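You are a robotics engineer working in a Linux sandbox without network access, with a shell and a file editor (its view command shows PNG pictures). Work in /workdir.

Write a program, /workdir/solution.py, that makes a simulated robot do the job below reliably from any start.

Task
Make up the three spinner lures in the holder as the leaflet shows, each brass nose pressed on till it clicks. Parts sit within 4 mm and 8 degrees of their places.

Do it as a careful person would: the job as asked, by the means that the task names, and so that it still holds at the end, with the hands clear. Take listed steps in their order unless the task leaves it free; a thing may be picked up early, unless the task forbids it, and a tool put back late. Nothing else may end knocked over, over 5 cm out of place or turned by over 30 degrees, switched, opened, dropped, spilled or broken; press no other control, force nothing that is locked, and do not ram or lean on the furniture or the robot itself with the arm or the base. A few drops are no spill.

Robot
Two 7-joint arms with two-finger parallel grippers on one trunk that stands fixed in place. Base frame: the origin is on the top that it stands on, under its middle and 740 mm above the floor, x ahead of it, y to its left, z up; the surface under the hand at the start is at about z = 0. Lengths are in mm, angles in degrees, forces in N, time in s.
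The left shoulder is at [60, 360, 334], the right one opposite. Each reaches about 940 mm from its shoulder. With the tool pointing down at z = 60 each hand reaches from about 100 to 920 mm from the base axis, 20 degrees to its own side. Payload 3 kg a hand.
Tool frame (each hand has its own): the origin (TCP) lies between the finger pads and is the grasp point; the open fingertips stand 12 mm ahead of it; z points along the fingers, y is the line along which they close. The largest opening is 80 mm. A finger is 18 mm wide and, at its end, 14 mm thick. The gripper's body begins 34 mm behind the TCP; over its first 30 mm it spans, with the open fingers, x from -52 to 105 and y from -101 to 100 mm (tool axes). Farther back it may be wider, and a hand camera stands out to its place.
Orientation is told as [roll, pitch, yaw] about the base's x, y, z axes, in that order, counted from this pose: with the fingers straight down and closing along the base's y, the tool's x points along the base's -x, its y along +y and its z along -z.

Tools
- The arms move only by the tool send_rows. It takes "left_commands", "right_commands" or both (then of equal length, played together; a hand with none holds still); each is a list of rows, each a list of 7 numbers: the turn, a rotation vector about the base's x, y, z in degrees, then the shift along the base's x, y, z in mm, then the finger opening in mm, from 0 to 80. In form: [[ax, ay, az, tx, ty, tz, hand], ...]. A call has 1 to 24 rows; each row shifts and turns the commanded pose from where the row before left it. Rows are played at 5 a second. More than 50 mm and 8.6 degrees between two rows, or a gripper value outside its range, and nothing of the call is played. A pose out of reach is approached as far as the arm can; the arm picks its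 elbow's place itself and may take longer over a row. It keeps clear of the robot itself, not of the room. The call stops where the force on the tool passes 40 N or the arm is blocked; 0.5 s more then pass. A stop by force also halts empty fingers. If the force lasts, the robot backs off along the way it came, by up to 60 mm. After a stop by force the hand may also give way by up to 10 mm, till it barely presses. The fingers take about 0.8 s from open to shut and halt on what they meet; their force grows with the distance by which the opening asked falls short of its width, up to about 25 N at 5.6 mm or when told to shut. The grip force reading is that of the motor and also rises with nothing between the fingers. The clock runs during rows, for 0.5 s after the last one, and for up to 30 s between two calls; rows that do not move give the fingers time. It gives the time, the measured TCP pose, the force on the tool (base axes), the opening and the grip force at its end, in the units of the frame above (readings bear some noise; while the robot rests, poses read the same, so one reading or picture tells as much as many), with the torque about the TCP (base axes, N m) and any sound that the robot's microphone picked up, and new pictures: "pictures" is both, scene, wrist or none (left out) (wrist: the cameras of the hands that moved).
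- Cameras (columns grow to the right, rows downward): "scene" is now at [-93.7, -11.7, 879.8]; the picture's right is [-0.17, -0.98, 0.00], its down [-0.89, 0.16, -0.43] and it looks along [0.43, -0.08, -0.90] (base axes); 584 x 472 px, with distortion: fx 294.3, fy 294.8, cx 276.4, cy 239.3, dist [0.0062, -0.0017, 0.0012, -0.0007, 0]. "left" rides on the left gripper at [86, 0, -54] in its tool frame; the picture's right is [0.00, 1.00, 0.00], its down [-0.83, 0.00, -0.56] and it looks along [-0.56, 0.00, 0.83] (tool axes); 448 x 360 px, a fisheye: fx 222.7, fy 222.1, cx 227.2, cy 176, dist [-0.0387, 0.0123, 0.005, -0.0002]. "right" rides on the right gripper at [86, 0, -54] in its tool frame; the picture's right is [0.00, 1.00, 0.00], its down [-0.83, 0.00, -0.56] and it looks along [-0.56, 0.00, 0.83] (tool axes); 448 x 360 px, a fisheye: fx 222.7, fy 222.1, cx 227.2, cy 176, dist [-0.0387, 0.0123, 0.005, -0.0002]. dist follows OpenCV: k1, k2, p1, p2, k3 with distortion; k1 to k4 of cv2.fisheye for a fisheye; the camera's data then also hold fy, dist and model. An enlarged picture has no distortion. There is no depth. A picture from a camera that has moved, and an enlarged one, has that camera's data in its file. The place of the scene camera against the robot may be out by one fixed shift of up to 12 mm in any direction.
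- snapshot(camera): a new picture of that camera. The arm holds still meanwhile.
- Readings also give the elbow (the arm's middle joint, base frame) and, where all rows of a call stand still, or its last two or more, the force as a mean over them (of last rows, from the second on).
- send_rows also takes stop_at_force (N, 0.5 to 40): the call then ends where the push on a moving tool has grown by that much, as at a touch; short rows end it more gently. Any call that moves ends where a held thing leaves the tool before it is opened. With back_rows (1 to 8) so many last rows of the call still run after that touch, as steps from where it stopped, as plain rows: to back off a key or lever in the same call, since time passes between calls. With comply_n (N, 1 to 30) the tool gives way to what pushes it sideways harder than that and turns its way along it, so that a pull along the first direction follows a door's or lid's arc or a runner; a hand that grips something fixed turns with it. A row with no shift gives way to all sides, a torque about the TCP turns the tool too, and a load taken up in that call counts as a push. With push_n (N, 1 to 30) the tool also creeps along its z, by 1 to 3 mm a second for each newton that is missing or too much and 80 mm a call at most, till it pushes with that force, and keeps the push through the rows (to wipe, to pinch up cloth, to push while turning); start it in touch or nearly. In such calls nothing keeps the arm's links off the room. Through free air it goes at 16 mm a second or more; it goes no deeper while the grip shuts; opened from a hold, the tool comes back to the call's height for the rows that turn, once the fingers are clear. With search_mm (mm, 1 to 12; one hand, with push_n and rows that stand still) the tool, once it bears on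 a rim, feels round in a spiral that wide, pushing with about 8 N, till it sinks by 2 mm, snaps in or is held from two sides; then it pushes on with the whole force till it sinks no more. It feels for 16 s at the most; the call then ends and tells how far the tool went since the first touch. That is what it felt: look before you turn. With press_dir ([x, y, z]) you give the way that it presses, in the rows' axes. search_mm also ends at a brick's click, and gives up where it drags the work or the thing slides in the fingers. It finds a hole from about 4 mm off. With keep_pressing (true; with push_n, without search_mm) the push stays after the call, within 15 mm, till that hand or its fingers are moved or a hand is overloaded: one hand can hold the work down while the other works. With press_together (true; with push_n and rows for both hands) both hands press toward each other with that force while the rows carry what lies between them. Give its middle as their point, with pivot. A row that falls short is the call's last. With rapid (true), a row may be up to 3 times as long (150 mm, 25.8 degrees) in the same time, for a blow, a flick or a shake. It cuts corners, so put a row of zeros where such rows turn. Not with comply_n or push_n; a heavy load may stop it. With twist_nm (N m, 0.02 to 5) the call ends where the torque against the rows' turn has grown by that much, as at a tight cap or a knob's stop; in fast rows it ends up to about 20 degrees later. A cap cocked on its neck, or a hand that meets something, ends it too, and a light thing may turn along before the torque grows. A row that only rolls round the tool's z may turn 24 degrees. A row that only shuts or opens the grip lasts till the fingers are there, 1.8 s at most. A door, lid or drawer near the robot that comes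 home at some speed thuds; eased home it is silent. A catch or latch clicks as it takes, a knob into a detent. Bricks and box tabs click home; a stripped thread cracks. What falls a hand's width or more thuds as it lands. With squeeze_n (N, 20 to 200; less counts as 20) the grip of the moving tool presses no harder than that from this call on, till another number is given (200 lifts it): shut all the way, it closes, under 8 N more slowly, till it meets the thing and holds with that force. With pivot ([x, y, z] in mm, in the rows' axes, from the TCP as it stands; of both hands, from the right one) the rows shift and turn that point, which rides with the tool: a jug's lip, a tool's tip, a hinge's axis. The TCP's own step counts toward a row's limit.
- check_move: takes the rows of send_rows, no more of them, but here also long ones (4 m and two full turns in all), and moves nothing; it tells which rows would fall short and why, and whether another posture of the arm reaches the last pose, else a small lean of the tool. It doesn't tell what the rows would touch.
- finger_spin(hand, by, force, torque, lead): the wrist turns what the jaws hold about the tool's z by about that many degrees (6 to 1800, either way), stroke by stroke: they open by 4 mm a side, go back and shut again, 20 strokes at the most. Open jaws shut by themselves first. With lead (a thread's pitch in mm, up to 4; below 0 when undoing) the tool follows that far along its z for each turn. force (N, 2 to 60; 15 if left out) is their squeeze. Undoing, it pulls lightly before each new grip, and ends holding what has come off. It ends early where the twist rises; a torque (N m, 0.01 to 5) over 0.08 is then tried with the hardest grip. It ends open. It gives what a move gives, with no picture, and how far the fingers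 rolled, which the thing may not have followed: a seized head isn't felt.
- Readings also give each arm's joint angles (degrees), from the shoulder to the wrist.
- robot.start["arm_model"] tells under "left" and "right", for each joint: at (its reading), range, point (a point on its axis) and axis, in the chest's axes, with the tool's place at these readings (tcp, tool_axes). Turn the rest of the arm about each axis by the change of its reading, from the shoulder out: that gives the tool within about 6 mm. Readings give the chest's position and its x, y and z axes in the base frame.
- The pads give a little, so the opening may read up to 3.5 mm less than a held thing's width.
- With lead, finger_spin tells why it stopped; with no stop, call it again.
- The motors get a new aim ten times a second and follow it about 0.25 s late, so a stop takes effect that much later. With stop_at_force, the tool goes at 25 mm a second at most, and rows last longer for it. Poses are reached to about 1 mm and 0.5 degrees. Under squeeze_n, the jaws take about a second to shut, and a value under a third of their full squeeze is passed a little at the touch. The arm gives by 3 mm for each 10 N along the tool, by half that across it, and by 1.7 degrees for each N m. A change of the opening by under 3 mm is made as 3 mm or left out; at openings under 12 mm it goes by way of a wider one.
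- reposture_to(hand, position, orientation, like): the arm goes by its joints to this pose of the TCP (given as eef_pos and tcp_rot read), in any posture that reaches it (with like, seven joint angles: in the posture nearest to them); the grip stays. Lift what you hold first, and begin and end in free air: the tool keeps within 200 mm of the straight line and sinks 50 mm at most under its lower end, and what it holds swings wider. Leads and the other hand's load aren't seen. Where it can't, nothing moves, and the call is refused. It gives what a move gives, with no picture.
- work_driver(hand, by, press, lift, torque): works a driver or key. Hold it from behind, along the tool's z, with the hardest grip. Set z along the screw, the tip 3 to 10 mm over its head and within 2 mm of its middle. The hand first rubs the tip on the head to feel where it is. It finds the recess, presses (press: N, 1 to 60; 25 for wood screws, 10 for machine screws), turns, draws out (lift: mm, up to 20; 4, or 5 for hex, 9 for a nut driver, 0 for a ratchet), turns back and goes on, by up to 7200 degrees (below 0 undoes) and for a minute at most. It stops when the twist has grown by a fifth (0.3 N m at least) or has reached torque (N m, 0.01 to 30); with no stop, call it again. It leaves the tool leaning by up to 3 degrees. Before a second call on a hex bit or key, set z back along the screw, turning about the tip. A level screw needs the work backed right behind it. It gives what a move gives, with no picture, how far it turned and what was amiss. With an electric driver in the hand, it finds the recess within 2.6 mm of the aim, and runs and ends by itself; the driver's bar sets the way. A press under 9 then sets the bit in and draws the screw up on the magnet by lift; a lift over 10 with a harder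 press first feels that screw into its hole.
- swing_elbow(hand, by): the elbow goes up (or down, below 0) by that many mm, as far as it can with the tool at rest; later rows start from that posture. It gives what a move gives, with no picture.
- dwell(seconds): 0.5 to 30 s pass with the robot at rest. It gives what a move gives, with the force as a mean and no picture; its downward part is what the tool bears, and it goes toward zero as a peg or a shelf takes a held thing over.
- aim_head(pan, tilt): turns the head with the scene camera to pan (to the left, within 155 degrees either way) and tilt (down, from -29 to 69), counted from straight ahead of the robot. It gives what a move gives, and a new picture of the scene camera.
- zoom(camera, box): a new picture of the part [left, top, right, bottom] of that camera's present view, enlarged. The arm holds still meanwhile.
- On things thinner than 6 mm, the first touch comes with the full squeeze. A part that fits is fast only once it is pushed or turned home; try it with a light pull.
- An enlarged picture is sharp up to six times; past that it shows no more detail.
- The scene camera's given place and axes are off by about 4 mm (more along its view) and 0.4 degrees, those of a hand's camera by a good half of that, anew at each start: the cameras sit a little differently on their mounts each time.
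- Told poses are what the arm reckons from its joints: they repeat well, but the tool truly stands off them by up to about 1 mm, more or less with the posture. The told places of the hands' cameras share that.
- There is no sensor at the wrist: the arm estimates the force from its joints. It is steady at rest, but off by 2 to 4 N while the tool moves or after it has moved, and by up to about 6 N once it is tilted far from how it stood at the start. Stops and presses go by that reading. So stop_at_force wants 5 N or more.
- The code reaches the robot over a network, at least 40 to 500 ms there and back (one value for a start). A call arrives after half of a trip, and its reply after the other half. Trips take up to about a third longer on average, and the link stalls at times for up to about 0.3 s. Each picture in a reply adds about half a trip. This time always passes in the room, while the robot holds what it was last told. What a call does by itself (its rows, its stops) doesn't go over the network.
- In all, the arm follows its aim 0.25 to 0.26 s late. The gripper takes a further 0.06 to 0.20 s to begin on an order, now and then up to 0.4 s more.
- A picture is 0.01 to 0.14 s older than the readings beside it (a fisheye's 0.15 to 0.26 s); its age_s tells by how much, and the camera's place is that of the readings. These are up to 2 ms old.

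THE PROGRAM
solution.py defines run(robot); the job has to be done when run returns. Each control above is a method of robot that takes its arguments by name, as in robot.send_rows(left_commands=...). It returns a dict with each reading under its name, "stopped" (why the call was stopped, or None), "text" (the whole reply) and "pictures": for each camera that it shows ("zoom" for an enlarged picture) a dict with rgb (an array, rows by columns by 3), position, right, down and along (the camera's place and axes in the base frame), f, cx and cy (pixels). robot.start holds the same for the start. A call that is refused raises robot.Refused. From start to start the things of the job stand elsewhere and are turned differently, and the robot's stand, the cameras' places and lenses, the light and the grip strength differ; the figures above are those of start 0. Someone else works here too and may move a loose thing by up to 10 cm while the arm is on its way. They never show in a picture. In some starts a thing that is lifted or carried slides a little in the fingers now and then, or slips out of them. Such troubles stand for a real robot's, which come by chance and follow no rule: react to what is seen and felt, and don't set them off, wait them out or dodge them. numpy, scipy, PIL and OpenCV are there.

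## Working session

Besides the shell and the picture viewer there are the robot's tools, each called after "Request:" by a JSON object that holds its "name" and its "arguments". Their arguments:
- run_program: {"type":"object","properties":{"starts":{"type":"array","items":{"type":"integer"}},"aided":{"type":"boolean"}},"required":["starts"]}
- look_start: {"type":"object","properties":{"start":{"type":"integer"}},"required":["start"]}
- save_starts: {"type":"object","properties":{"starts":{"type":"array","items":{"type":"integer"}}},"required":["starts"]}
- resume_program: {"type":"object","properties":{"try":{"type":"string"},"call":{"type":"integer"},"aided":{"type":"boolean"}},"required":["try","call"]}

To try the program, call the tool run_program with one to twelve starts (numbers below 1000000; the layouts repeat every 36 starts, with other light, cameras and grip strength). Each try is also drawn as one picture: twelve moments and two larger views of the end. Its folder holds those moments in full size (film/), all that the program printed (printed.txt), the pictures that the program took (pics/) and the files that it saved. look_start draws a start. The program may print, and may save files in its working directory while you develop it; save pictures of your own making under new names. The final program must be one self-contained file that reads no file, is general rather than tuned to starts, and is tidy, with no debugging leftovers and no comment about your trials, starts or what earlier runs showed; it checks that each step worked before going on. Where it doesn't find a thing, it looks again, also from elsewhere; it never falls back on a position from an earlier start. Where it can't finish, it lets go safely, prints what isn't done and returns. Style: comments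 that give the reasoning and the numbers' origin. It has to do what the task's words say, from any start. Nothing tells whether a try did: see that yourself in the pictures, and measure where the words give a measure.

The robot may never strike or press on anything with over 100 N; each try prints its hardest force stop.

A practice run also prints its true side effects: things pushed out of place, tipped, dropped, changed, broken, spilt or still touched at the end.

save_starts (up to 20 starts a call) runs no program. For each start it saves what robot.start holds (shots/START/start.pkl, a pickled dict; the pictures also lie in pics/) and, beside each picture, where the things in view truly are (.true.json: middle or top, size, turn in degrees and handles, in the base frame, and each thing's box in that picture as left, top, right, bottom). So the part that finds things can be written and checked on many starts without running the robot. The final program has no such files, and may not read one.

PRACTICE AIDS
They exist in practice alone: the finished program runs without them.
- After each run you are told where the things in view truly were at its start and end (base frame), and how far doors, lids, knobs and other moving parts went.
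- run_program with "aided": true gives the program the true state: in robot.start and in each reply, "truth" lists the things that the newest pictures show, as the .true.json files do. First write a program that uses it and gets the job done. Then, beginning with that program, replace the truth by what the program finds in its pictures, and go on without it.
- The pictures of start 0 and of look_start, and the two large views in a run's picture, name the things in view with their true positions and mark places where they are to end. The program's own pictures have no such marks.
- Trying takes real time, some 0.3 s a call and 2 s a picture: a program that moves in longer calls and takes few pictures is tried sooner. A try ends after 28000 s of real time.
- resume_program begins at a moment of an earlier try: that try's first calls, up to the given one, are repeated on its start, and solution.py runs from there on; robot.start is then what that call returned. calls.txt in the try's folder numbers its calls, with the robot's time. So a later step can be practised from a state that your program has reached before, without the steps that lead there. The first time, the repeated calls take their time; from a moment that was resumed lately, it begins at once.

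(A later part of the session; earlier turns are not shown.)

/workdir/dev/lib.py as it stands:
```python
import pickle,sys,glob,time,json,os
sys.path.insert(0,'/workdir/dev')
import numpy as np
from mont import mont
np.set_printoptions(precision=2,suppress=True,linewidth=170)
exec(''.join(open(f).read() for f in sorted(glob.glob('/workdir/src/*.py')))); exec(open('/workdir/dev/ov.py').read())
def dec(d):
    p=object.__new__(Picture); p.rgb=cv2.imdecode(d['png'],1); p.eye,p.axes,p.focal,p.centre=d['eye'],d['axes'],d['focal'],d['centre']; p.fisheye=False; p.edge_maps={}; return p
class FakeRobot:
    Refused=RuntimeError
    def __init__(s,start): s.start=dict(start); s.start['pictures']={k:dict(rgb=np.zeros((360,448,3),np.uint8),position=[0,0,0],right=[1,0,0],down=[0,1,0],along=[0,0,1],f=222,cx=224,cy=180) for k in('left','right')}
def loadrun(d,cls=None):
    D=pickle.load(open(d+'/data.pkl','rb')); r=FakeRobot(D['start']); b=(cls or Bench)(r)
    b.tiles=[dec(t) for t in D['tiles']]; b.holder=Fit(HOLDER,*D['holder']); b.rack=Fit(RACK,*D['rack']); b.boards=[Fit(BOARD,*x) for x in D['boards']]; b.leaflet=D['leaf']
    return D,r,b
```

```bash
cd /workdir; cat src/k_job.py
```

```text
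# ---------------------------------------------------------------------------------------------
# The job
# ---------------------------------------------------------------------------------------------

ATTEMPTS = 14  # for each part; shifting it counts as one

# Where to feel for the way in. A bore or a hole takes what is within 1 to 1.3 mm of its middle;
# pictures are least sure along the line of sight, which is the first coordinate here.
PECKS = [radius * heading(yaw) for radius, yaws in ((0, (0, 0)), (1.6, (0, 180, 60, 240, 120, 300)), (3.2, (0, 180))) for yaw in yaws]


class Job:
    def __init__(self, robot):
        self.scout = Scout(robot)
        self.bench = self.scout.bench
        self.grip = None  # while a part is held

    @property
    def arm(self):
        return self.scout.active

    # Choosing

    def obstacles_later(self, arm, part, but=None):
        """What will stand round a part when its turn comes, `but` for one lure."""
        scout, holder = self.scout, self.bench.holder
        things = scout.obstacles(arm, [part, *(other for other in scout.parts if other.shape is BODY), *scout.placed()])
        for lure in scout.lures:
            if lure is not but:
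                things.append(post(lure.hole, 8, SEAT[NOSE] + 27 if part.shape is NOSE else WIRE_TIP))
                if SEAT[part.shape] >= SEAT[PROPELLER]:
                    things += footprints(lure.parts.get(PROPELLER, Fit(PROPELLER, at_height(lure.hole, SEAT[PROPELLER]), holder.axes)))
        return things

    def way_to_shift(self, part, arms, later=False):
        """The price and the best Grip or Shove for getting a part somewhere else, now or `later`."""
        then = {arm: self.obstacles_later(arm, part) for arm in arms}
        obstacles = then if later else {arm: self.scout.obstacles(arm, [part]) for arm in arms}
        found = sorted((grip for arm in arms for grip in takings(arm, part, obstacles[arm], rough=True)),
                       key=lambda grip: grip.pose.price)
        plans = [(grip.pose.price + least_set_down(grip), grip) for grip in distinct(found)]
        # A shove is less sure than a fair grip, and stands nothing up.
        extra = 30 + AGAIN * (not stands(part))
        if best(plans)[0] > extra + 40 and not (part.shape is BODY and stands(part)):
            plans += [(price + extra, shove) for arm in arms for price, shove in shoves(arm, part, obstacles[arm], then[arm])]
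        return best(plans)

    def way_to_thread(self, part, lure, arms, tilts=None):
        """The price and the best Grip that takes a part straight to the lure."""
        return best((grip.pose.price + pose.price, grip) for arm in arms for grip, pose in threadings(
            arm, takings(arm, part, self.scout.obstacles(arm, [part]), False, tilts),
            lure, self.bench.holder, self.scout.obstacles(arm, lure.parts.values())))

    def choose(self, part, lure, arms, reluctance):
        """A Grip or Shove for the part, or None; and whether that takes it straight to the lure."""
        price, grip = self.way_to_thread(part, lure, arms)
        if price > reluctance:
            shifting_price, plan = self.way_to_shift(part, arms)
            if shifting_price + reluctance < price:
                return plan, False
        return grip, True

    def spots(self, part, next_arm):
        """Places on the bench and the boards to put a part on for `next_arm`, the best first."""
        spots = self.bench.spot(*np.meshgrid(np.arange(-60, 320, 15.0), np.arange(60, 760, 15.0))).reshape(-1, 3)
        for board in self.bench.boards:
            spots[beside(self.bench.outline(board), spots) < -25, 2] = BOARD_TOP
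        room = roominess(self.obstacles_later(self.arm, part) + self.scout.obstacles(self.arm), spots)
        # The poorer the grip, the shorter the way had better be.
        cost = 100 * (1 - room) + (0.02 + 0.004 * max(self.grip.cost - 30, 0)) * level_distance(spots.T, self.arm.place)
        # An arm can turn and tilt its hand most freely at 350 to 530 from its base.
        for arm, weight in ((self.arm, 0.1), (next_arm, 0.25)):
            cost += weight * np.maximum(np.abs(level_distance(spots.T, arm.base) - 440) - 90, 0)
        chosen = []
        for index in np.argsort(cost):
            if len(chosen) < 6 and room[index] > 0.3 and all(level_distance(spots[index], spot) > 45 for spot in chosen):
                chosen.append(spots[index])
        return chosen

    def next_steps(self, arm, part):
        """The grips that would get a part further, each at the cost of all that follows from it."""
        if not ready(part):
            options = [replace(grip, cost=grip.cost + least_set_down(grip)) for grip in grips(part, rough=True) if grip.cost < AGAIN]
            return sorted(options, key=lambda grip: grip.cost)[:24]
        lure = self.lure_for(part)
        options, costs = [grip for grip in grips(part, rough=False) if grip.cost < AGAIN], {}
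        for grip, pose in threadings(arm, options, lure, self.bench.holder, self.obstacles_later(arm, part, but=lure)):
            costs[grip.likeness] = min(costs.get(grip.likeness, np.inf), pose.price)
        return [replace(grip, cost=grip.cost + costs[grip.likeness]) for grip in options if grip.likeness in costs]

    def lure_for(self, part):
        lures = self.scout.lacking(part.shape) or self.scout.lures
        return min(lures, key=lambda lure: part.mismatch[PALETTE[part.shape][lure.mark]])

    def settings(self, spot, next_arm, steps):
        """Poses for putting the held part down on a spot, at a cost that includes the next step.

        `steps` keeps the grips for that step from one spot to the next.
        """
        arm, grip, found = self.arm, self.grip, []
        for tilt, offset, cost in set_downs(grip):
            moves = [(grip.opening, spot + turn(yaw * UP) @ offset, tool_axes(yaw, tilt), LIFT, cost) for yaw in YAWS]
            poses = [pose for pose in rated(arm, self.scout.obstacles(arm), moves) if np.isfinite(pose.cost)]
            landings = [landed(grip.held.carried(pose.place, pose.axes), spot[2]) for pose in poses]
            if poses:
                if tilt not in steps:
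                    steps[tilt] = self.next_steps(next_arm, landings[0])
                moves = [step.taking(landing) for landing in landings for step in steps[tilt]]
                costs = [pose.price for pose in rated(next_arm, self.obstacles_later(next_arm, grip.held), moves)]
                onward = np.reshape(costs, (len(poses), -1)).min(axis=1, initial=3 * AGAIN)
                found += [replace(pose, cost=pose.cost + more) for pose, more in zip(poses, onward)]
        return found

    # Handling

    def check_hold(self, square=True):
        """The opening tells whether the part is still there, and whether it is still `square` to the pads."""
        name, width = self.grip.held.shape.name, self.grip.width
        if self.arm.gap < 0.6:
            raise Slipped(f"the {name} is not in the fingers")
        if square and abs(self.arm.gap - width) > 2.5:
            raise Setback(f"the {name} has turned in the fingers")

    def come_down(self, pose):
        """Lower the hand into a pose, unless it meets something."""
        arm = pose.arm
        if not (arm.move(pose.place + 8 * UP, pose.axes, step=5, touch=8) and arm.move(pose.place, step=2, touch=7)):
            pose.shun()
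            raise Setback(f"the {arm.side} hand met something on its way down")
        arm.trim(pose.place)

    def pick(self, part, grip):
        arm, pose = grip.pose.arm, grip.pose
        self.scout.go([pose])
        arm.set_fingers(grip.opening)
        self.come_down(pose)
        arm.set_fingers(0)
        if not 0.6 < arm.gap < grip.opening - 2:
            pose.shun()
            arm.set_fingers(grip.opening)
            raise Setback(f"the fingers missed the {part.shape.name}")
        # Closing centres the part between the pads.
        held = part.seen_from(arm.place, arm.axes)
        self.grip = replace(grip, held=replace(held, place=held.place + [0, grip.held.middle[1] - held.middle[1], 0]))
        self.scout.parts.remove(part)
        try:
            if not arm.move(pose.place + LIFT * UP, step=5, touch=15):
                self.scout.parts.append(self.let_go(pose.place[2] + LIFT))
                raise Setback(f"the {part.shape.name} does not come free")
            self.check_hold(square=False)
        except Setback:
            pose.shun()
            raise

    def let_go(self, z):
        """Open the fingers and rise to z. Returns where the part was left."""
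        arm, grip, self.grip = self.arm, self.grip, None
        part = grip.held.carried(arm.place, arm.axes)
        arm.set_fingers(grip.opening)
        arm.move(at_height(arm.aim, z), step=10)
        return part

    def put_down(self):
        """Put the held part where it can best be taken from again, standing if it can, or else back."""
        scout, arm, grip = self.scout, self.arm, self.grip
        self.check_hold(square=False)
        for lure in scout.lures:
            lure.doubtful = False
        back = replace(grip.pose, cost=10 * AGAIN)
        steps = {next_arm: {} for next_arm in (scout.arms[0], arm)}
        spots = [(rank, spot, next_arm) for next_arm in steps for rank, spot in enumerate(self.spots(grip.held, next_arm))]
        poses = [back]
        for rank, spot, next_arm in sorted(spots, key=lambda entry: entry[0]):
            if min(pose.price for pose in poses) > least_set_down(grip) + 60 + 10 * rank:
                poses += self.settings(spot, next_arm, steps[next_arm])
        pose = scout.go(poses, grip.load)
        self.check_hold(square=False)
        if arm.move(pose.place + 12 * UP, pose.axes, step=5, touch=8):
            arm.move(pose.place, step=1.5, touch=5.5)
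        part = self.let_go(pose.place[2] + LIFT)
        if pose.cost > 3 * AGAIN:
            # This leads nowhere, so the next try is to go differently.
            pose.shun()
            grip.pose.shun()
        scout.parts.append(part if pose is back else landed(part, self.bench.ground(part.middle)))

    def shove(self, part, shove):
        scout, arm, pose = self.scout, shove.pose.arm, shove.pose
        scout.go([pose], self.grip.load if self.grip else ())
        arm.set_fingers(0)
        self.come_down(pose)
        pose.shun()  # should the part stay where it is, the next try is to go differently
        through = arm.move(arm.aim + shove.stroke, step=4, touch=8)
        scout.parts.remove(part)
        scout.parts.append(replace(part, place=part.place + through * shove.shift))
        arm.move(arm.aim - 3 * unit(shove.stroke) if through else pose.place, step=5)
        arm.move(arm.aim + LIFT * UP, step=10)

    def look_in_hand(self):
        """Measure how the part sits in the fingers now."""
        arm, held = self.arm, self.grip.held
        expected = held.carried(arm.place, arm.axes)
        pictures = [arm.look(expected.middle + 10 * UP * (held.shape is BODY), 45 if held.shape is BODY else 28)]

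        def hidden(points, _):
            local = (points - arm.place) @ arm.axes
            return (np.abs(local[:, 1]) > arm.gap / 2 - 0.5) & (local[:, 2] < 14)

        # One view tells little along its line of sight; a part is likelier to have slid down than aside.
        frame = np.c_[np.cross(arm.axes[:, 1], UP), arm.axes[:, 1], UP]
        shifts = np.array(list(itertools.product([0], (-1, -0.5, 0, 0.5, 1), np.arange(-12, 6, 0.5)))) @ frame.T
        sway, pivot = (0.7, arm.place) if held.shape is BODY else (4, expected.middle)
        turns = [2.5 * sway * k * frame[:, 1] for k in (0, -1, 1, -2, 2, -3, 3, -4, 4)]
        turns += [spin * UP for spin in (-8, 8, -16, 16, -24, 24) if held.shape in (PROPELLER, NOSE)]
        fits = []
        for vector in turns:
            guess = scan([expected.seen_from(pivot, np.eye(3)).carried(pivot, turn(vector))], pictures, shifts, 0.5, hidden)[0]
            fits.append(refine(guess, pictures, (0.4, 1.5, 3), (0.7, sway, 3), frame, hidden=hidden))
        # Nor does it tell much of a swing between the pads, so a turn counts only if it fits clearly better.
        fit = max(fits, key=lambda fit: fit.share + (0.2 if held.shape is BODY else 0.08) * (fit is fits[0]))
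        if fit.share > SURE:
            self.grip.held = fit.seen_from(arm.place, arm.axes)
        return self.grip.held.carried(arm.place, arm.axes)

    def find_entry(self, lure):
        """Measure the tip of the lure's wire or, while it has none, the middle of its hole."""
        if not lure.parts:
            hole = find_hole(lure.hole, self.arm.look_twice(lure.hole, 30, 20))
            return hole.place if hole else lure.hole
        # The more the camera is raised, the more the fingers stand between it and the tip.
        body, aside = lure.parts[BODY], 25 * max(self.arm.axes[2, 0], 0)
        bare = max([HOLDER_TOP + 10] + [fit.points[:, 2].max() + 1 for fit in lure.parts.values() if fit is not body])
        pictures = self.arm.look_twice(at_height(body.place, (bare + WIRE_TIP) / 2), (WIRE_TIP - bare) / 2 + 15, 20, aside)
        body = find_standing([replace(body, place=at_height(body.place, SEAT[BODY]))], pictures, lambda points, _: points[:, 2] < bare, 5)
        return body and body.place + 90 * body.axes[:, 2]

    def thread(self, lure):
        """Bring the held part onto the lure's wire, or a body into its hole, and let go."""
        scout, arm, grip = self.scout, self.arm, self.grip
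        shape = grip.held.shape
        self.check_hold()
        plans = threadings(arm, [grip], lure, self.bench.holder, scout.obstacles(arm, lure.parts.values()))
        pose = scout.go([pose for _, pose in plans], grip.load)
        hover = pose.place + pose.rise * UP
        release = grip.held.carried(pose.place, pose.axes)
        self.check_hold()
        lure.doubtful = True
        arm.heard.clear()
        for peck in PECKS:
            # A miss may push the wire aside or the part up, so both are measured each time.
            entry = self.find_entry(lure)
            arm.move(hover, pose.axes)
            self.check_hold()
            part = self.look_in_hand()
            if entry is None or part.tilt > 12:
                pose.shun()
                raise Setback("the wire is not to be seen" if entry is None else f"the {shape.name} has turned in the fingers")
            askew = np.linalg.norm(turn_between(part.axes, release.axes)) > 3
            axes = release.axes @ grip.held.axes.T if askew else pose.axes
            mouth = axes @ grip.held.place
            above = entry + turn((yaw_of(axes[:, 1]) - 90) * UP) @ peck + 3.5 * UP - mouth
            arm.move(above, axes, step=5)
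            arm.trim(above)
            self.check_hold()
            if arm.move(arm.aim - 10 * UP, step=1, touch=5.5):
                break
            arm.move(at_height(arm.aim, above[2] + HOVER), pose.axes, step=5)
        else:
            pose.shun()
            raise Setback(f"the {shape.name} does not go on")
        arm.move(at_height(arm.aim, release.place[2] - mouth[2]), step=1 if shape is NOSE else 2, touch=7)
        if shape is NOSE:
            self.press(lure)
        self.check_seat(lure, self.let_go(max(hover[2], WIRE_TIP + 22) + 13 * (shape is NOSE)), close=True)
        lure.doubtful = False

    def press(self, lure):
        """Push down on the nose, a millimetre at a time, until it clicks.

        The arm gives by 0.3 mm for each newton, so ten steps come to about 30 N. The nose itself
        has 1.2 mm to go: more means that it slides in the fingers.
        """
        arm, start = self.arm, self.arm.place[2]
        for _ in range(10):
            if any("snap" in sound or "click" in sound for sound in arm.heard) or start - arm.place[2] > 3:
                break
            arm.move(arm.aim - UP, loaded=True)
        lure.clicked = any("snap" in sound or "click" in sound for sound in arm.heard)
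        arm.move(at_height(arm.aim, arm.place[2]), loaded=True)

    def press_with_fingertips(self, lure):
        """Press on the eye of a nose that the grip alone did not get home."""
        nose = lure.parts[NOSE]
        axes = [tool_axes(yaw) for yaw in YAWS]
        place = nose.place + (27 + 12) * UP
        pose = self.scout.go([pose for arm in self.scout.arms for pose in
                              arm.rate(self.scout.obstacles(arm, lure.parts.values()), [place] * len(axes), axes, 0, 15)])
        arm = pose.arm
        arm.set_fingers(0)
        arm.trim(place + 15 * UP)
        arm.heard.clear()
        if not arm.move(arm.aim - 20 * UP, step=1, touch=5.5):
            self.press(lure)
        arm.move(place + 20 * UP, step=10)
        arm.set_fingers(20)
        self.check_seat(lure, nose)

    def check_seat(self, lure, part, close=False):
        """See that the part sits on the lure: from where the hand is, if `close`, then from elsewhere."""
        shape, known = part.shape, part.shape in lure.parts
        guess = Fit(shape, at_height(lure.hole, SEAT[shape]), turn(yaw_of(part.axes[:, 0]) * UP))
        guesses = [guess.turned(yaw * UP) for yaw in (range(0, 180, 10) if shape is PROPELLER else [0])]
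        hidden = covered_by([self.bench.outline(self.bench.holder)], guess.place)
        middle, reach = (guess.place + 50 * UP, 50) if shape is BODY else (guess.middle, 34)
        lure.parts.setdefault(shape, guess)
        try:
            for here in (close, False):
                pictures = self.arm.look_twice(middle, reach, 20) if here else self.scout.glance(middle, reach, lure.parts[shape])[0]
                fit = find_standing(guesses, pictures, hidden, 4 + SEAT[shape] / 8, range(-4, 14), 1 if shape is BODY else 4)
                if fit:
                    break
        finally:
            if not known:
                del lure.parts[shape]
        if not fit:
            raise Setback(f"the {shape.name} is not to be seen on the {MARKS[lure.mark]} lure")
        lure.parts[shape] = fit
        if abs(fit.place[2] - SEAT[shape]) > 3.5:
            lure.trouble = f"its {shape.name} sits {fit.place[2] - SEAT[shape]:+.0f} mm off its height"

    # The steps

    def carry_out(self, part, plan):
        if isinstance(plan, Shove):
            self.shove(part, plan)
        else:
            self.pick(part, plan)
            self.put_down()

    def shift(self, part, plan):
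        """Get a part out of the way."""
        print(f"moving the {part.colour} {part.shape.name} to where there is more room")
        part = self.scout.remeasure(part, plan.pose)
        _, plan = self.way_to_shift(part, [plan.pose.arm])
        if plan is None:
            raise Setback(f"no room to take the {part.shape.name}")
        self.carry_out(part, plan)
        self.scout.remeasure(self.scout.parts[-1])

    def sweep_out(self, part):
        """Sweep a part out from where the fingers do not reach, with a body on its way to the holder."""
        scout, plans = self.scout, []
        bodies = [body for body in scout.parts if body.shape is BODY and stands(body)]
        # Taken with the camera low, a body lies flat once the hand is tilted the other way.
        for arm, tilt in itertools.product(scout.arms, (-45, -39, -33, -24)) if bodies else ():
            (price, grip), body = min(((self.way_to_thread(body, self.lure_for(body), [arm], [tilt]), body) for body in bodies),
                                      key=lambda option: option[0][0])
            if grip:
                more, shove = best(shoves(arm, part, scout.obstacles(arm, [part]), self.obstacles_later(arm, part), grip))
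                plans.append((0.5 * price + more, (body, grip, shove)))
        _, plan = best(plans)
        if plan is None:
            raise Hopeless(f"the {part.colour} {part.shape.name} is out of the hands' reach")
        print(f"sweeping the {part.colour} {part.shape.name} out into the open")
        body, grip, shove = plan
        body = scout.remeasure(body, grip.pose)
        _, grip = self.way_to_thread(body, self.lure_for(body), [grip.pose.arm], [grip.tilt])
        if grip:
            self.pick(body, grip)
            self.shove(part, shove)
            self.thread(self.lure_for(body))
            scout.remeasure(scout.parts[-1])

    def prepare(self):
        """Move the parts that the wires would make hard to get at, then those at the foot of the mast."""
        scout, left = self.scout, []
        for _ in range(ATTEMPTS):
            if scout.clues:
                self.attempt(scout.search, scout.missing)
            parts = [part for part in scout.parts if part.shape is not BODY and part not in left]
            by_holder = [part for part in parts if beside(self.bench.outline(self.bench.holder), part.middle) < 110]
            by_mast = [part for part in parts if np.hypot(*part.middle[:2]) < 140]
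            if not by_holder + by_mast:
                return
            part = (by_holder + by_mast)[0]
            later = self.way_to_shift(part, scout.arms, later=True)[0] if by_holder else np.inf
            now, plan = self.way_to_shift(part, scout.arms) if later > 45 else (np.inf, None)
            if not by_holder and now > 2.5 * AGAIN and not isinstance(self.attempt(self.sweep_out, part), Hopeless):
                continue
            if now + 15 < later:
                self.attempt(self.shift, part, plan)
            else:
                left.append(part)

    def make_room(self, part):
        for other in sorted(self.scout.parts, key=lambda other: level_distance(other.middle, part.middle)):
            if other is not part and level_distance(other.middle, part.middle) < 110:
                _, plan = self.way_to_shift(other, self.scout.arms)
                if plan:
                    return self.shift(other, plan)
        raise Hopeless(f"no room to take the {part.colour} {part.shape.name}")

    def advance(self, shape, lure, attempt):
        """Do the next thing toward getting such a part onto the lure."""
        scout = self.scout
        if shape in lure.parts:
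            return self.press_with_fingertips(lure)
        if lure.doubtful:
            # A part that left the fingers over the lure may have found its own way.
            lure.doubtful = False
            return self.check_seat(lure, Fit(shape, lure.hole, self.bench.holder.axes))
        part, reluctance = scout.find(shape, lure), 70 + 25 * attempt
        plan, _ = self.choose(part, lure, scout.arms, reluctance)
        if plan is None:
            return self.make_room(part)
        part = scout.remeasure(part, plan.pose)
        if part not in scout.choices(shape, lure):
            return
        plan, direct = self.choose(part, lure, [plan.pose.arm], reluctance)
        if plan and direct:
            self.pick(part, plan)
            self.thread(lure)
        elif plan:
            self.carry_out(part, plan)

    def attempt(self, action, *arguments):
        """Run a step with an empty hand. After a setback, get the hand clear and return the setback."""
        try:
            if self.grip:
                self.put_down()
            action(*arguments)
        except Setback as setback:
            print(setback)
            if isinstance(setback, Slipped):
                self.grip = None
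                self.scout.clues.append(self.arm.place)
            if self.arm and self.arm.place[2] < 135:
                with suppress(Setback):
                    self.arm.move(self.arm.place + LIFT * UP, self.arm.axes, step=10)
            return setback

    def do(self):
        scout = self.scout
        for step in (scout.set_up, scout.take_stock, scout.correct_head):
            if all(self.attempt(step) for _ in range(3)) and not scout.lures:
                return
        self.attempt(scout.search, scout.missing)
        self.prepare()
        for (shape, _, colours), lure in itertools.product(LEAFLET, scout.lures):
            setbacks = []
            for attempt in itertools.count():
                if lure.trouble or shape in lure.parts and (lure.clicked or shape is not NOSE):
                    break
                if attempt == ATTEMPTS or sum(isinstance(setback, Hopeless) for setback in setbacks) == 2:
                    lure.trouble = str(setbacks[-1]) if setbacks else f"its {shape.name} could not be fitted"
                else:
                    setbacks += filter(None, [self.attempt(self.advance, shape, lure, attempt)])
            if not lure.trouble:
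                print(f"{MARKS[lure.mark]} lure: {colours[lure.mark]} {shape.name} in place")

    def finish(self):
        """Leave the hands empty and out of the way."""
        if all(self.attempt(self.scout.park) for _ in range(3)) and self.grip:
            # There is no way to a better place, so the part is set down on what lies below it.
            with suppress(Setback):
                self.arm.move(at_height(self.arm.place, 0), self.arm.axes, step=2, touch=6)
                self.let_go(200)


def run(robot):
    job = Job(robot)
    job.do()
    job.finish()
    for lure in job.scout.lures:
        print(f"The {MARKS[lure.mark]} lure is " + (f"not done: {lure.trouble}." if lure.trouble else "done."))
    if not job.scout.lures:
        print("No lure is done: the holder could not be measured.")
```

```bash
cd /workdir; cat dev/lg.sh; dev/lg.sh 026_start219 150 330 230 | head -90
```

```text
#!/bin/sh
# usage: lg.sh RUN lo hi
awk -v lo=$2 -v hi=$3 '{n=substr($1,2)+0; if(n>=lo && n<=hi) print}' /workdir/runs/$1/log.txt | sed 's/share //; s/stopped in row/row/; s/ ([a-z]* hand): the force on the tool changed.*\[(/ [(/; s/array(//g; s/  */ /g; s/\[ /[/g; s/\.0* / /g' | cut -c1-${4:-190}
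[151 298s] inspect left nw [128 393.] brass nose 0.71 at [360.28 -192.81 6.34] tilt 90 yaw 128 | ('brass nose', [-0.08, 1.38, 0.34]), 90) 3s
[151 298s] shift? nose [368.52 -186.47 6.34] 168 Grip 1s
[151 298s] pick nose 16.7 left cost 68 room 6.9 yaw 38 tilt 0 at [372.16 -183.66 19.8 ] q [60 37 -0 109 0 34 98.]
[159 317s] gap 11.7 held [15.75 0.02 13.1 ]
[163 328s] let go at [248.6 -34.5 32.2] F [0 -0.2 0.4] gap 11.7 tilt -0 part [235.02 -26.62 19.04] tilt 90
[170 337s] inspect left nw [150 195.] brass nose 0.75 at [234.32 -25.76 18.34] tilt 90 yaw 60 | ('brass nose', [-0.06, 0.52, 0.34]), 90) 2s
[170 337s] shift? nose [331.73 -284.76 6.34] later 201 Grip 4s
[170 337s] shift? nose [331.73 -284.76 6.34] 151 Grip 4s
[170 337s] PRINT moving the brass nose to where there is more room
[178 362s] inspect left nw [33 436.] brass nose 0.79 at [334.33 -294.88 6.35] tilt 90 yaw 15 | ('brass nose', [0.77, 1.07, -0.65]), 90) 3s
[178 362s] shift? nose [331.57 -284.85 6.35] 153 Grip 2s
[178 362s] pick nose 16.7 left cost 53 room 4.1 yaw -255 tilt -0 at [332.21 -287.17 17.3 ] q [67 48 0 89 -0 44 -187.]
[185 379s] gap 11.9 held [7.79 0.02 11.83]
[190 393s] let go at [136.4 -136.4 18.5] F [0.8 -0.5 0.9] gap 11.9 tilt -0 part [130.91 -130.9 6.66] tilt 90
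[197 404s] inspect left nw [0 196.] brass nose 0.83 at [131.04 -130.08 6.34] tilt 90 yaw -136 | ('brass nose', [0.4 , 0.3 , 0.34]), 90) 2s
[197 404s] choose True (14.1, 'left cost 7 room 15 yaw -210 tilt 0 at [477.64 -180.67 72 ] q [52 39 -0 95 0 46 -158.]') 1s
[203 416s] up 0.85
[203 416s] inspect left nw [210 465.] yellow body 0.85 at [476.77 -179.98 4 ] tilt 0 yaw -0 | ('yellow lure body', [-0.23, 1.02, 0 ]), 0) 2s
[203 416s] choose True (14.1, 'left cost 7 room 15 yaw -210 tilt 0 at [476.77 -179.98 72 ] q [52 39 -0 96 0 46 -158.]') 1s
[203 416s] pick body 14.1 left cost 7 room 15 yaw -210 tilt 0 at [476.77 -179.98 72 ] q [52 39 -0 96 0 46 -158.]
[211 433s] gap 1.1 held [0.61 -0 68.5 ]
[216 438s] entry [-0.2 0.09 0 ] left [67 27 1 117 -0 35 -157.] tilt -0
[218 441s] in hand yellow body 0.85 at [304.18 -176.52 35.7 ] tilt 0.2 yaw -15 | ('yellow lure body', [-17.65, 18.54, 19.7 ]), 39) moved [0 0 0.] gap 1.1 NOFIT
[223 451s] stopped: row 4 [('left', [302.0, -175.4, 85.3], [0.4, 2.2, -0.2])]
[223 451s] let go at [302 -175.4 85.3] F [0.4 2.2 -0.2] gap 1.1 tilt -0 part [302.18 -175.92 16.8 ] tilt 0
[229 458s] upright None
[234 465s] upright None
[234 465s] PRINT the body is not to be seen on the yellow lure
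[239 471s] upright None
[244 477s] upright None
[244 477s] PRINT the body is not to be seen on the yellow lure
[244 477s] SWEEP 0
[244 477s] SURVEY
[263 503s] up 0.81
[263 503s] inspect left nw [198 354.] green body 0.81 at [391.51 -110.71 4 ] tilt 0 yaw 0 | ('green lure body', [0.51, 0.29, 0 ]), 0) 1s
[263 503s] HIDING []
[263 503s] SWEEP 6
[263 503s] SWEEP 15
[263 503s] PRINT the yellow body is nowhere to be seen
[269 513s] up 0.68
[269 513s] inspect left nw [212 361.] green body 0.68 at [391.31 -109.38 4 ] tilt 0 yaw 1 | ('green lure body', [0.31, 1.62, 0 ]), 0) 1s
[274 520s] up None
[274 520s] inspect left nw [211 413.] None 2s
[274 520s] Traceback (most recent call last):
[274 520s] cpu 130 MB 299
```

```bash
cd /workdir; ls runs/026_start219 runs/026_start219/film; sed -n 196,232p runs/026_start219/calls.txt | cut -c1-220; cat runs/026_start219/printed.txt | head -40
```

```text
runs/026_start219:
calls.txt
film
film.png
log.txt
pics
printed.txt
save.pkl
solution.py

runs/026_start219/film:
00_0s.png
01_28s.png
02_53s.png
03_80s.png
04_104s.png
05_135s.png
06_179s.png
07_222s.png
08_294s.png
09_370s.png
10_458s.png
11_521s.png
196 403.6 s send_rows
197 403.9 s zoom
198 409.8 s reposture_to
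199 412.6 s reposture_to
200 414.0 s send_rows
201 414.4 s zoom
202 416.2 s send_rows
203 416.5 s zoom
204 419.1 s reposture_to
205 420.5 s send_rows
206 423.1 s send_rows
207 425.4 s send_rows
208 426.8 s send_rows
209 428.4 s send_rows
210 430.2 s send_rows
211 433.1 s send_rows
212 434.9 s reposture_to
213 436.4 s send_rows
214 436.7 s zoom
215 438.5 s send_rows
216 438.9 s zoom
217 440.6 s send_rows
218 441.0 s zoom
219 443.1 s send_rows
220 444.5 s send_rows
221 446.0 s send_rows
222 449.5 s send_rows
223 451.0 s send_rows
224 452.6 s send_rows
225 454.6 s send_rows
226 456.1 s send_rows
227 456.4 s zoom
228 458.1 s send_rows
229 458.5 s zoom
230 461.2 s reposture_to
231 462.6 s send_rows
232 462.9 s zoom
the body is not to be seen on the yellow lure
the body is not to be seen on the yellow lure
the yellow body is nowhere to be seen
Traceback (most recent call last):
  File "solution.py", line 2273, in run
    try: _run(Spy(robot))
         ~~~~^^^^^^^^^^^^
  File "solution.py", line 2197, in run
    job.do()
    ~~~~~~^^
  File "solution.py", line 2182, in do
    setbacks += filter(None, [self.attempt(self.advance, shape, lure, attempt)])
                              ~~~~~~~~~~~~^^^^^^^^^^^^^^^^^^^^^^^^^^^^^^^^^^^^
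  File "solution.py", line 2156, in attempt
    action(*arguments)
    ~~~~~~^^^^^^^^^^^^
  File "solution.py", line 2137, in advance
    part, reluctance = scout.find(shape, lure), 70 + 25 * attempt
                       ~~~~~~~~~~^^^^^^^^^^^^^
  File "solution.py", line 1442, in find
    self.remeasure(part)  # its colour may have been misread
    ~~~~~~~~~~~~~~^^^^^^
  File "solution.py", line 1337, in remeasure
    self.unsure += [post(part.place, 30, WIRE_TIP)] * standing
                   ~~~~~~~~~~~~~~~~~~~~~~~~~~~~~~~~~^~~~~~~~~~
TypeError: can't multiply sequence by non-int of type 'numpy.bool'
```

```bash
cd /workdir; ls runs/026_start219/pics | tr '\n' ' ' | head -c 3000; echo; cat dev/sv.py; dev/lg.sh 026_start219 0 150 200
```

```text
000_left.json 000_left.png 000_right.json 000_right.png 000_scene.json 000_scene.png 012_scene.json 012_scene.png 013_zoom.json 013_zoom.png 014_zoom.json 014_zoom.png 015_zoom.json 015_zoom.png 016_zoom.json 016_zoom.png 017_zoom.json 017_zoom.png 018_zoom.json 018_zoom.png 019_zoom.json 019_zoom.png 020_zoom.json 020_zoom.png 025_zoom.json 025_zoom.png 028_zoom.json 028_zoom.png 032_zoom.json 032_zoom.png 034_zoom.json 034_zoom.png 040_zoom.json 040_zoom.png 043_zoom.json 043_zoom.png 052_zoom.json 052_zoom.png 058_zoom.json 058_zoom.png 060_zoom.json 060_zoom.png 063_zoom.json 063_zoom.png 065_zoom.json 065_zoom.png 068_zoom.json 068_zoom.png 073_zoom.json 073_zoom.png 076_zoom.json 076_zoom.png 079_zoom.json 079_zoom.png 082_zoom.json 082_zoom.png 085_zoom.json 085_zoom.png 088_zoom.json 088_zoom.png 093_zoom.json 093_zoom.png 095_zoom.json 095_zoom.png 099_zoom.json 099_zoom.png 101_zoom.json 101_zoom.png 107_zoom.json 107_zoom.png 109_zoom.json 109_zoom.png 113_zoom.json 113_zoom.png 115_zoom.json 115_zoom.png 121_zoom.json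 121_zoom.png 123_zoom.json 123_zoom.png 129_zoom.json 129_zoom.png 131_zoom.json 131_zoom.png 136_zoom.json 136_zoom.png 138_zoom.json 138_zoom.png 147_zoom.json 147_zoom.png 149_zoom.json 149_zoom.png 152_zoom.json 152_zoom.png 155_zoom.json 155_zoom.png 158_zoom.json 158_zoom.png 161_zoom.json 161_zoom.png 164_zoom.json 164_zoom.png 166_zoom.json 166_zoom.png 174_zoom.json 174_zoom.png 176_zoom.json 176_zoom.png 180_zoom.json 180_zoom.png 182_zoom.json 182_zoom.png 201_zoom.json 201_zoom.png 203_zoom.json 203_zoom.png 210_zoom.json 210_zoom.png 212_zoom.json 212_zoom.png 231_zoom.json 231_zoom.png 233_zoom.json 233_zoom.png 238_zoom.json 238_zoom.png 240_zoom.json 240_zoom.png 252_zoom.json 252_zoom.png 254_zoom.json 254_zoom.png 256_zoom.json 256_zoom.png 265_zoom.json 265_zoom.png 268_zoom.json 268_zoom.png 271_zoom.json 271_zoom.png 273_zoom.json 273_zoom.png 276_zoom.json 276_zoom.png 278_zoom.json 278_zoom.png 281_zoom.json 281_zoom.png 283_zoom.json 283_zoom.png 288_scene.json 288_scene.png 289_zoom.json 289_zoom.png 290_zoom.json 290_zoom.png 291_zoom.json 291_zoom.png 292_zoom.json 292_zoom.png 293_zoom.json 293_zoom.png 294_zoom.json 294_zoom.png 295_zoom.json 295_zoom.png 296_zoom.json 296_zoom.png 301_zoom.json 301_zoom.png 303_zoom.json 303_zoom.png 307_zoom.json 307_zoom.png 310_zoom.json 310_zoom.png 313_zoom.json 313_zoom.png 315_zoom.json 315_zoom.png 
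exec(open('/workdir/dev/lib.py').read())
SH={s.name:s for s in (BODY,BIG_BEAD,SMALL_BEAD,PROPELLER,NOSE)}
def load(d): return pickle.load(open(d+'/save.pkl','rb'))
def fit_of(e): return e['fit'] and Fit(SH[e['fit'][0]],e['fit'][1],e['fit'][2],e['fit'][3])
if __name__=='__main__':
    S=load(sys.argv[1]); lo,hi=int(sys.argv[2]),int(sys.argv[3]); kinds=sys.argv[4].split(',') if len(sys.argv)>4 else None
    ims=[]
    for e in S:
        if lo<=e['n']<=hi and (not kinds or e['kind'] in kinds):
            for p in e['pics']:
                p=dec(p); f=fit_of(e); im=overlay(p,[f] if f else []); cv2.putText(im,'%d %s'%(e['n'],e['kind']),(4,18),0,.6,(0,255,255),2); ims.append(im)
    mont(ims[:20],'/workdir/v/m.png',5 if len(ims)>8 else 4,.7 if len(ims)>8 else .85)
[36 57s] calibrated right 6 [1.4 -0.75 -3.71 -0.16 0.2 0.16] [345.87 -219.07 0 ] 2s
[55 92s] calibrated left 6 [0.21 -0.36 0.69 0.19 -0.24 -0.16] [346.66 -218.57 0 ] 2s
[55 92s] head [-3.51 2.38 -0.16 -0.1 -0.15 -0.01] 1 rack [440.91 -143.35 -0 ] boards [[216.57, -16.62, -0 ]), [483.21, -440.45, -0 ])]
[55 92s] lures [(np.int64(0), [304.3 , -176.07, 24 ])), (np.int64(1), [346.66, -218.57, 24 ])), (np.int64(2), [389.02, -261.06, 24 ]))]
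[61 104s] up 0.8
[61 104s] inspect left nw [212 361.] green body 0.80 at [404.97 -105.34 4 ] tilt 0 yaw 0 | ('green lure body', [-0.03, 0.66, 0 ]), 0) 1s
[66 111s] up 0.82
[66 111s] inspect left nw [210 413.] blue body 0.82 at [441.36 -142.96 4 ] tilt 0 yaw 0 | ('blue lure body', [0.36, 1.04, 0 ]), 0) 2s
[71 118s] up 0.84
[71 118s] inspect left nw [209 465.] yellow body 0.84 at [477.64 -180.67 4 ] tilt 0 yaw 0 | ('yellow lure body', [0.64, 0.33, 0 ]), 0) 2s
[77 128s] inspect left nw [250 53.] gold propeller 0.79 at [211.47 140.01 0 ] tilt 0 yaw 161 | ('gold propeller', [0.47, 0.01, 0 ]), 0) 5s
[82 138s] inspect left nw [248 215.] orange big bead 0.95 at [326.22 22.36 0 ] tilt 0 yaw 1 | ('big orange bead', [0.22, 0.36, 0 ]), 0) 5s
[89 153s] inspect left nw [17 338.] yellow small bead 0.93 at [251.98 -228.62 0 ] tilt 0 yaw -0 | ('small yellow bead', [-0.02, 0.38, -0.5 ]), 0) 5s
[94 163s] inspect left nw [129 392.] brass nose 0.73 at [360.11 -193.21 6.34] tilt 90 yaw -52 | ('brass nose', [-0.28, 1.01, 0.34]), 90) 5s
[101 179s] inspect left nw [264 433.] gold propeller 0.86 at [492.07 -115.64 0 ] tilt 0 yaw 121 | ('gold propeller', [0.07, 0.36, 0 ]), 0) 6s
[107 192s] inspect left nw [32 436.] brass nose 0.83 at [334.58 -294.76 6.34] tilt 90 yaw -164 | ('brass nose', [0.9 , 1.15, -0.66]), 90) 6s
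[113 204s] inspect left nw [239 546.] red big bead 0.87 at [557.95 -217 0 ] tilt 0 yaw -1 | ('big red bead', [0.95, 1 , 0 ]), 0) 5s
[122 224s] inspect right nw [245 599.] white small bead 0.98 at [595.33 -249.22 0 ] tilt 0 yaw 0 | ('small white bead', [-0.67, -0.22, -0.5 ]), 0) 5s
[127 236s] inspect right nw [-6 659.] silver propeller 0.82 at [453.55 -466.45 12 ] tilt 0 yaw -3 | ('silver propeller', [-0.45, 0.55, 0 ]), 0) 6s
[132 248s] inspect right nw [245 724.] pink big bead 0.97 at [685.69 -338.4 0 ] tilt 0 yaw -1 | ('big pink bead', [-1.31, 0.6 , 0 ]), 0) 4s
[137 258s] inspect right nw [-25 726.] brass nose 0.74 at [485.53 -535.32 18.35] tilt 90 yaw 149 | ('brass nose', [-0.52, 0.17, -0.65]), 90) 5s
[146 276s] inspect left nw [-39 138.] black small bead 0.80 at [70.06 -127.74 0 ] tilt 0 yaw 1 | ('small black bead', [0.06, 0.26, -0.5 ]), 0) 5s
[146 276s] head [-3.74 1.96 -1.63 -0.13 -0.11 -0.34] 13 rack [439.83 -142.77 -0 ] boards [[214.77, -17.05, -0 ]), [484.01, -440.19, -0 ])]
[146 276s] shift? small bead [251.98 -228.62 5.5 ] later 24 Grip 3s
[146 276s] shift? nose [368.33 -186.84 6.34] later inf NoneType 2s
[146 276s] shift? nose [368.33 -186.84 6.34] 168 Grip 2s
[146 276s] PRINT moving the brass nose to where there is more room
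 File "solution.py", line 2273, in run
 try: _run(Spy(robot))
 ~~~~^^^^^^^^^^^^
 File "solution.py", line 2197, in run
 job.do()
 ~~~~~~^^
 File "solution.py", line 2182, in do
 setbacks += filter(None, [self.attempt(self.advance, shape, lure, attempt)])
 ~~~~~~~~~~~~^^^^^^^^^^^^^^^^^^^^^^^^^^^^^^^^^^^^
 File "solution.py", line 2156, in attempt
 action(*arguments)
 ~~~~~~^^^^^^^^^^^^
 File "solution.py", line 2137, in advance
 part, reluctance = scout.find(shape, lure), 70 + 25 * attempt
 ~~~~~~~~~~^^^^^^^^^^^^^
 File "solution.py", line 1442, in find
 self.remeasure(part) # its colour may have been misread
 ~~~~~~~~~~~~~~^^^^^^
 File "solution.py", line 1337, in remeasure
 self.unsure += [post(part.place, 30, WIRE_TIP)] * standing
 ~~~~~~~~~~~~~~~~~~~~~~~~~~~~~~~~~^~~~~~~~~~
TypeError: can't multiply sequence by non-int of type 'numpy.bool'
```

```bash
cd /workdir; rm -f v/m.png; python dev/sv.py runs/026_start219 200 235; cat runs/026_start219/printed.txt | tail -5
```

```text
    ~~~~~~~~~~~~~~^^^^^^
  File "solution.py", line 1337, in remeasure
    self.unsure += [post(part.place, 30, WIRE_TIP)] * standing
                   ~~~~~~~~~~~~~~~~~~~~~~~~~~~~~~~~~^~~~~~~~~~
TypeError: can't multiply sequence by non-int of type 'numpy.bool'
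```

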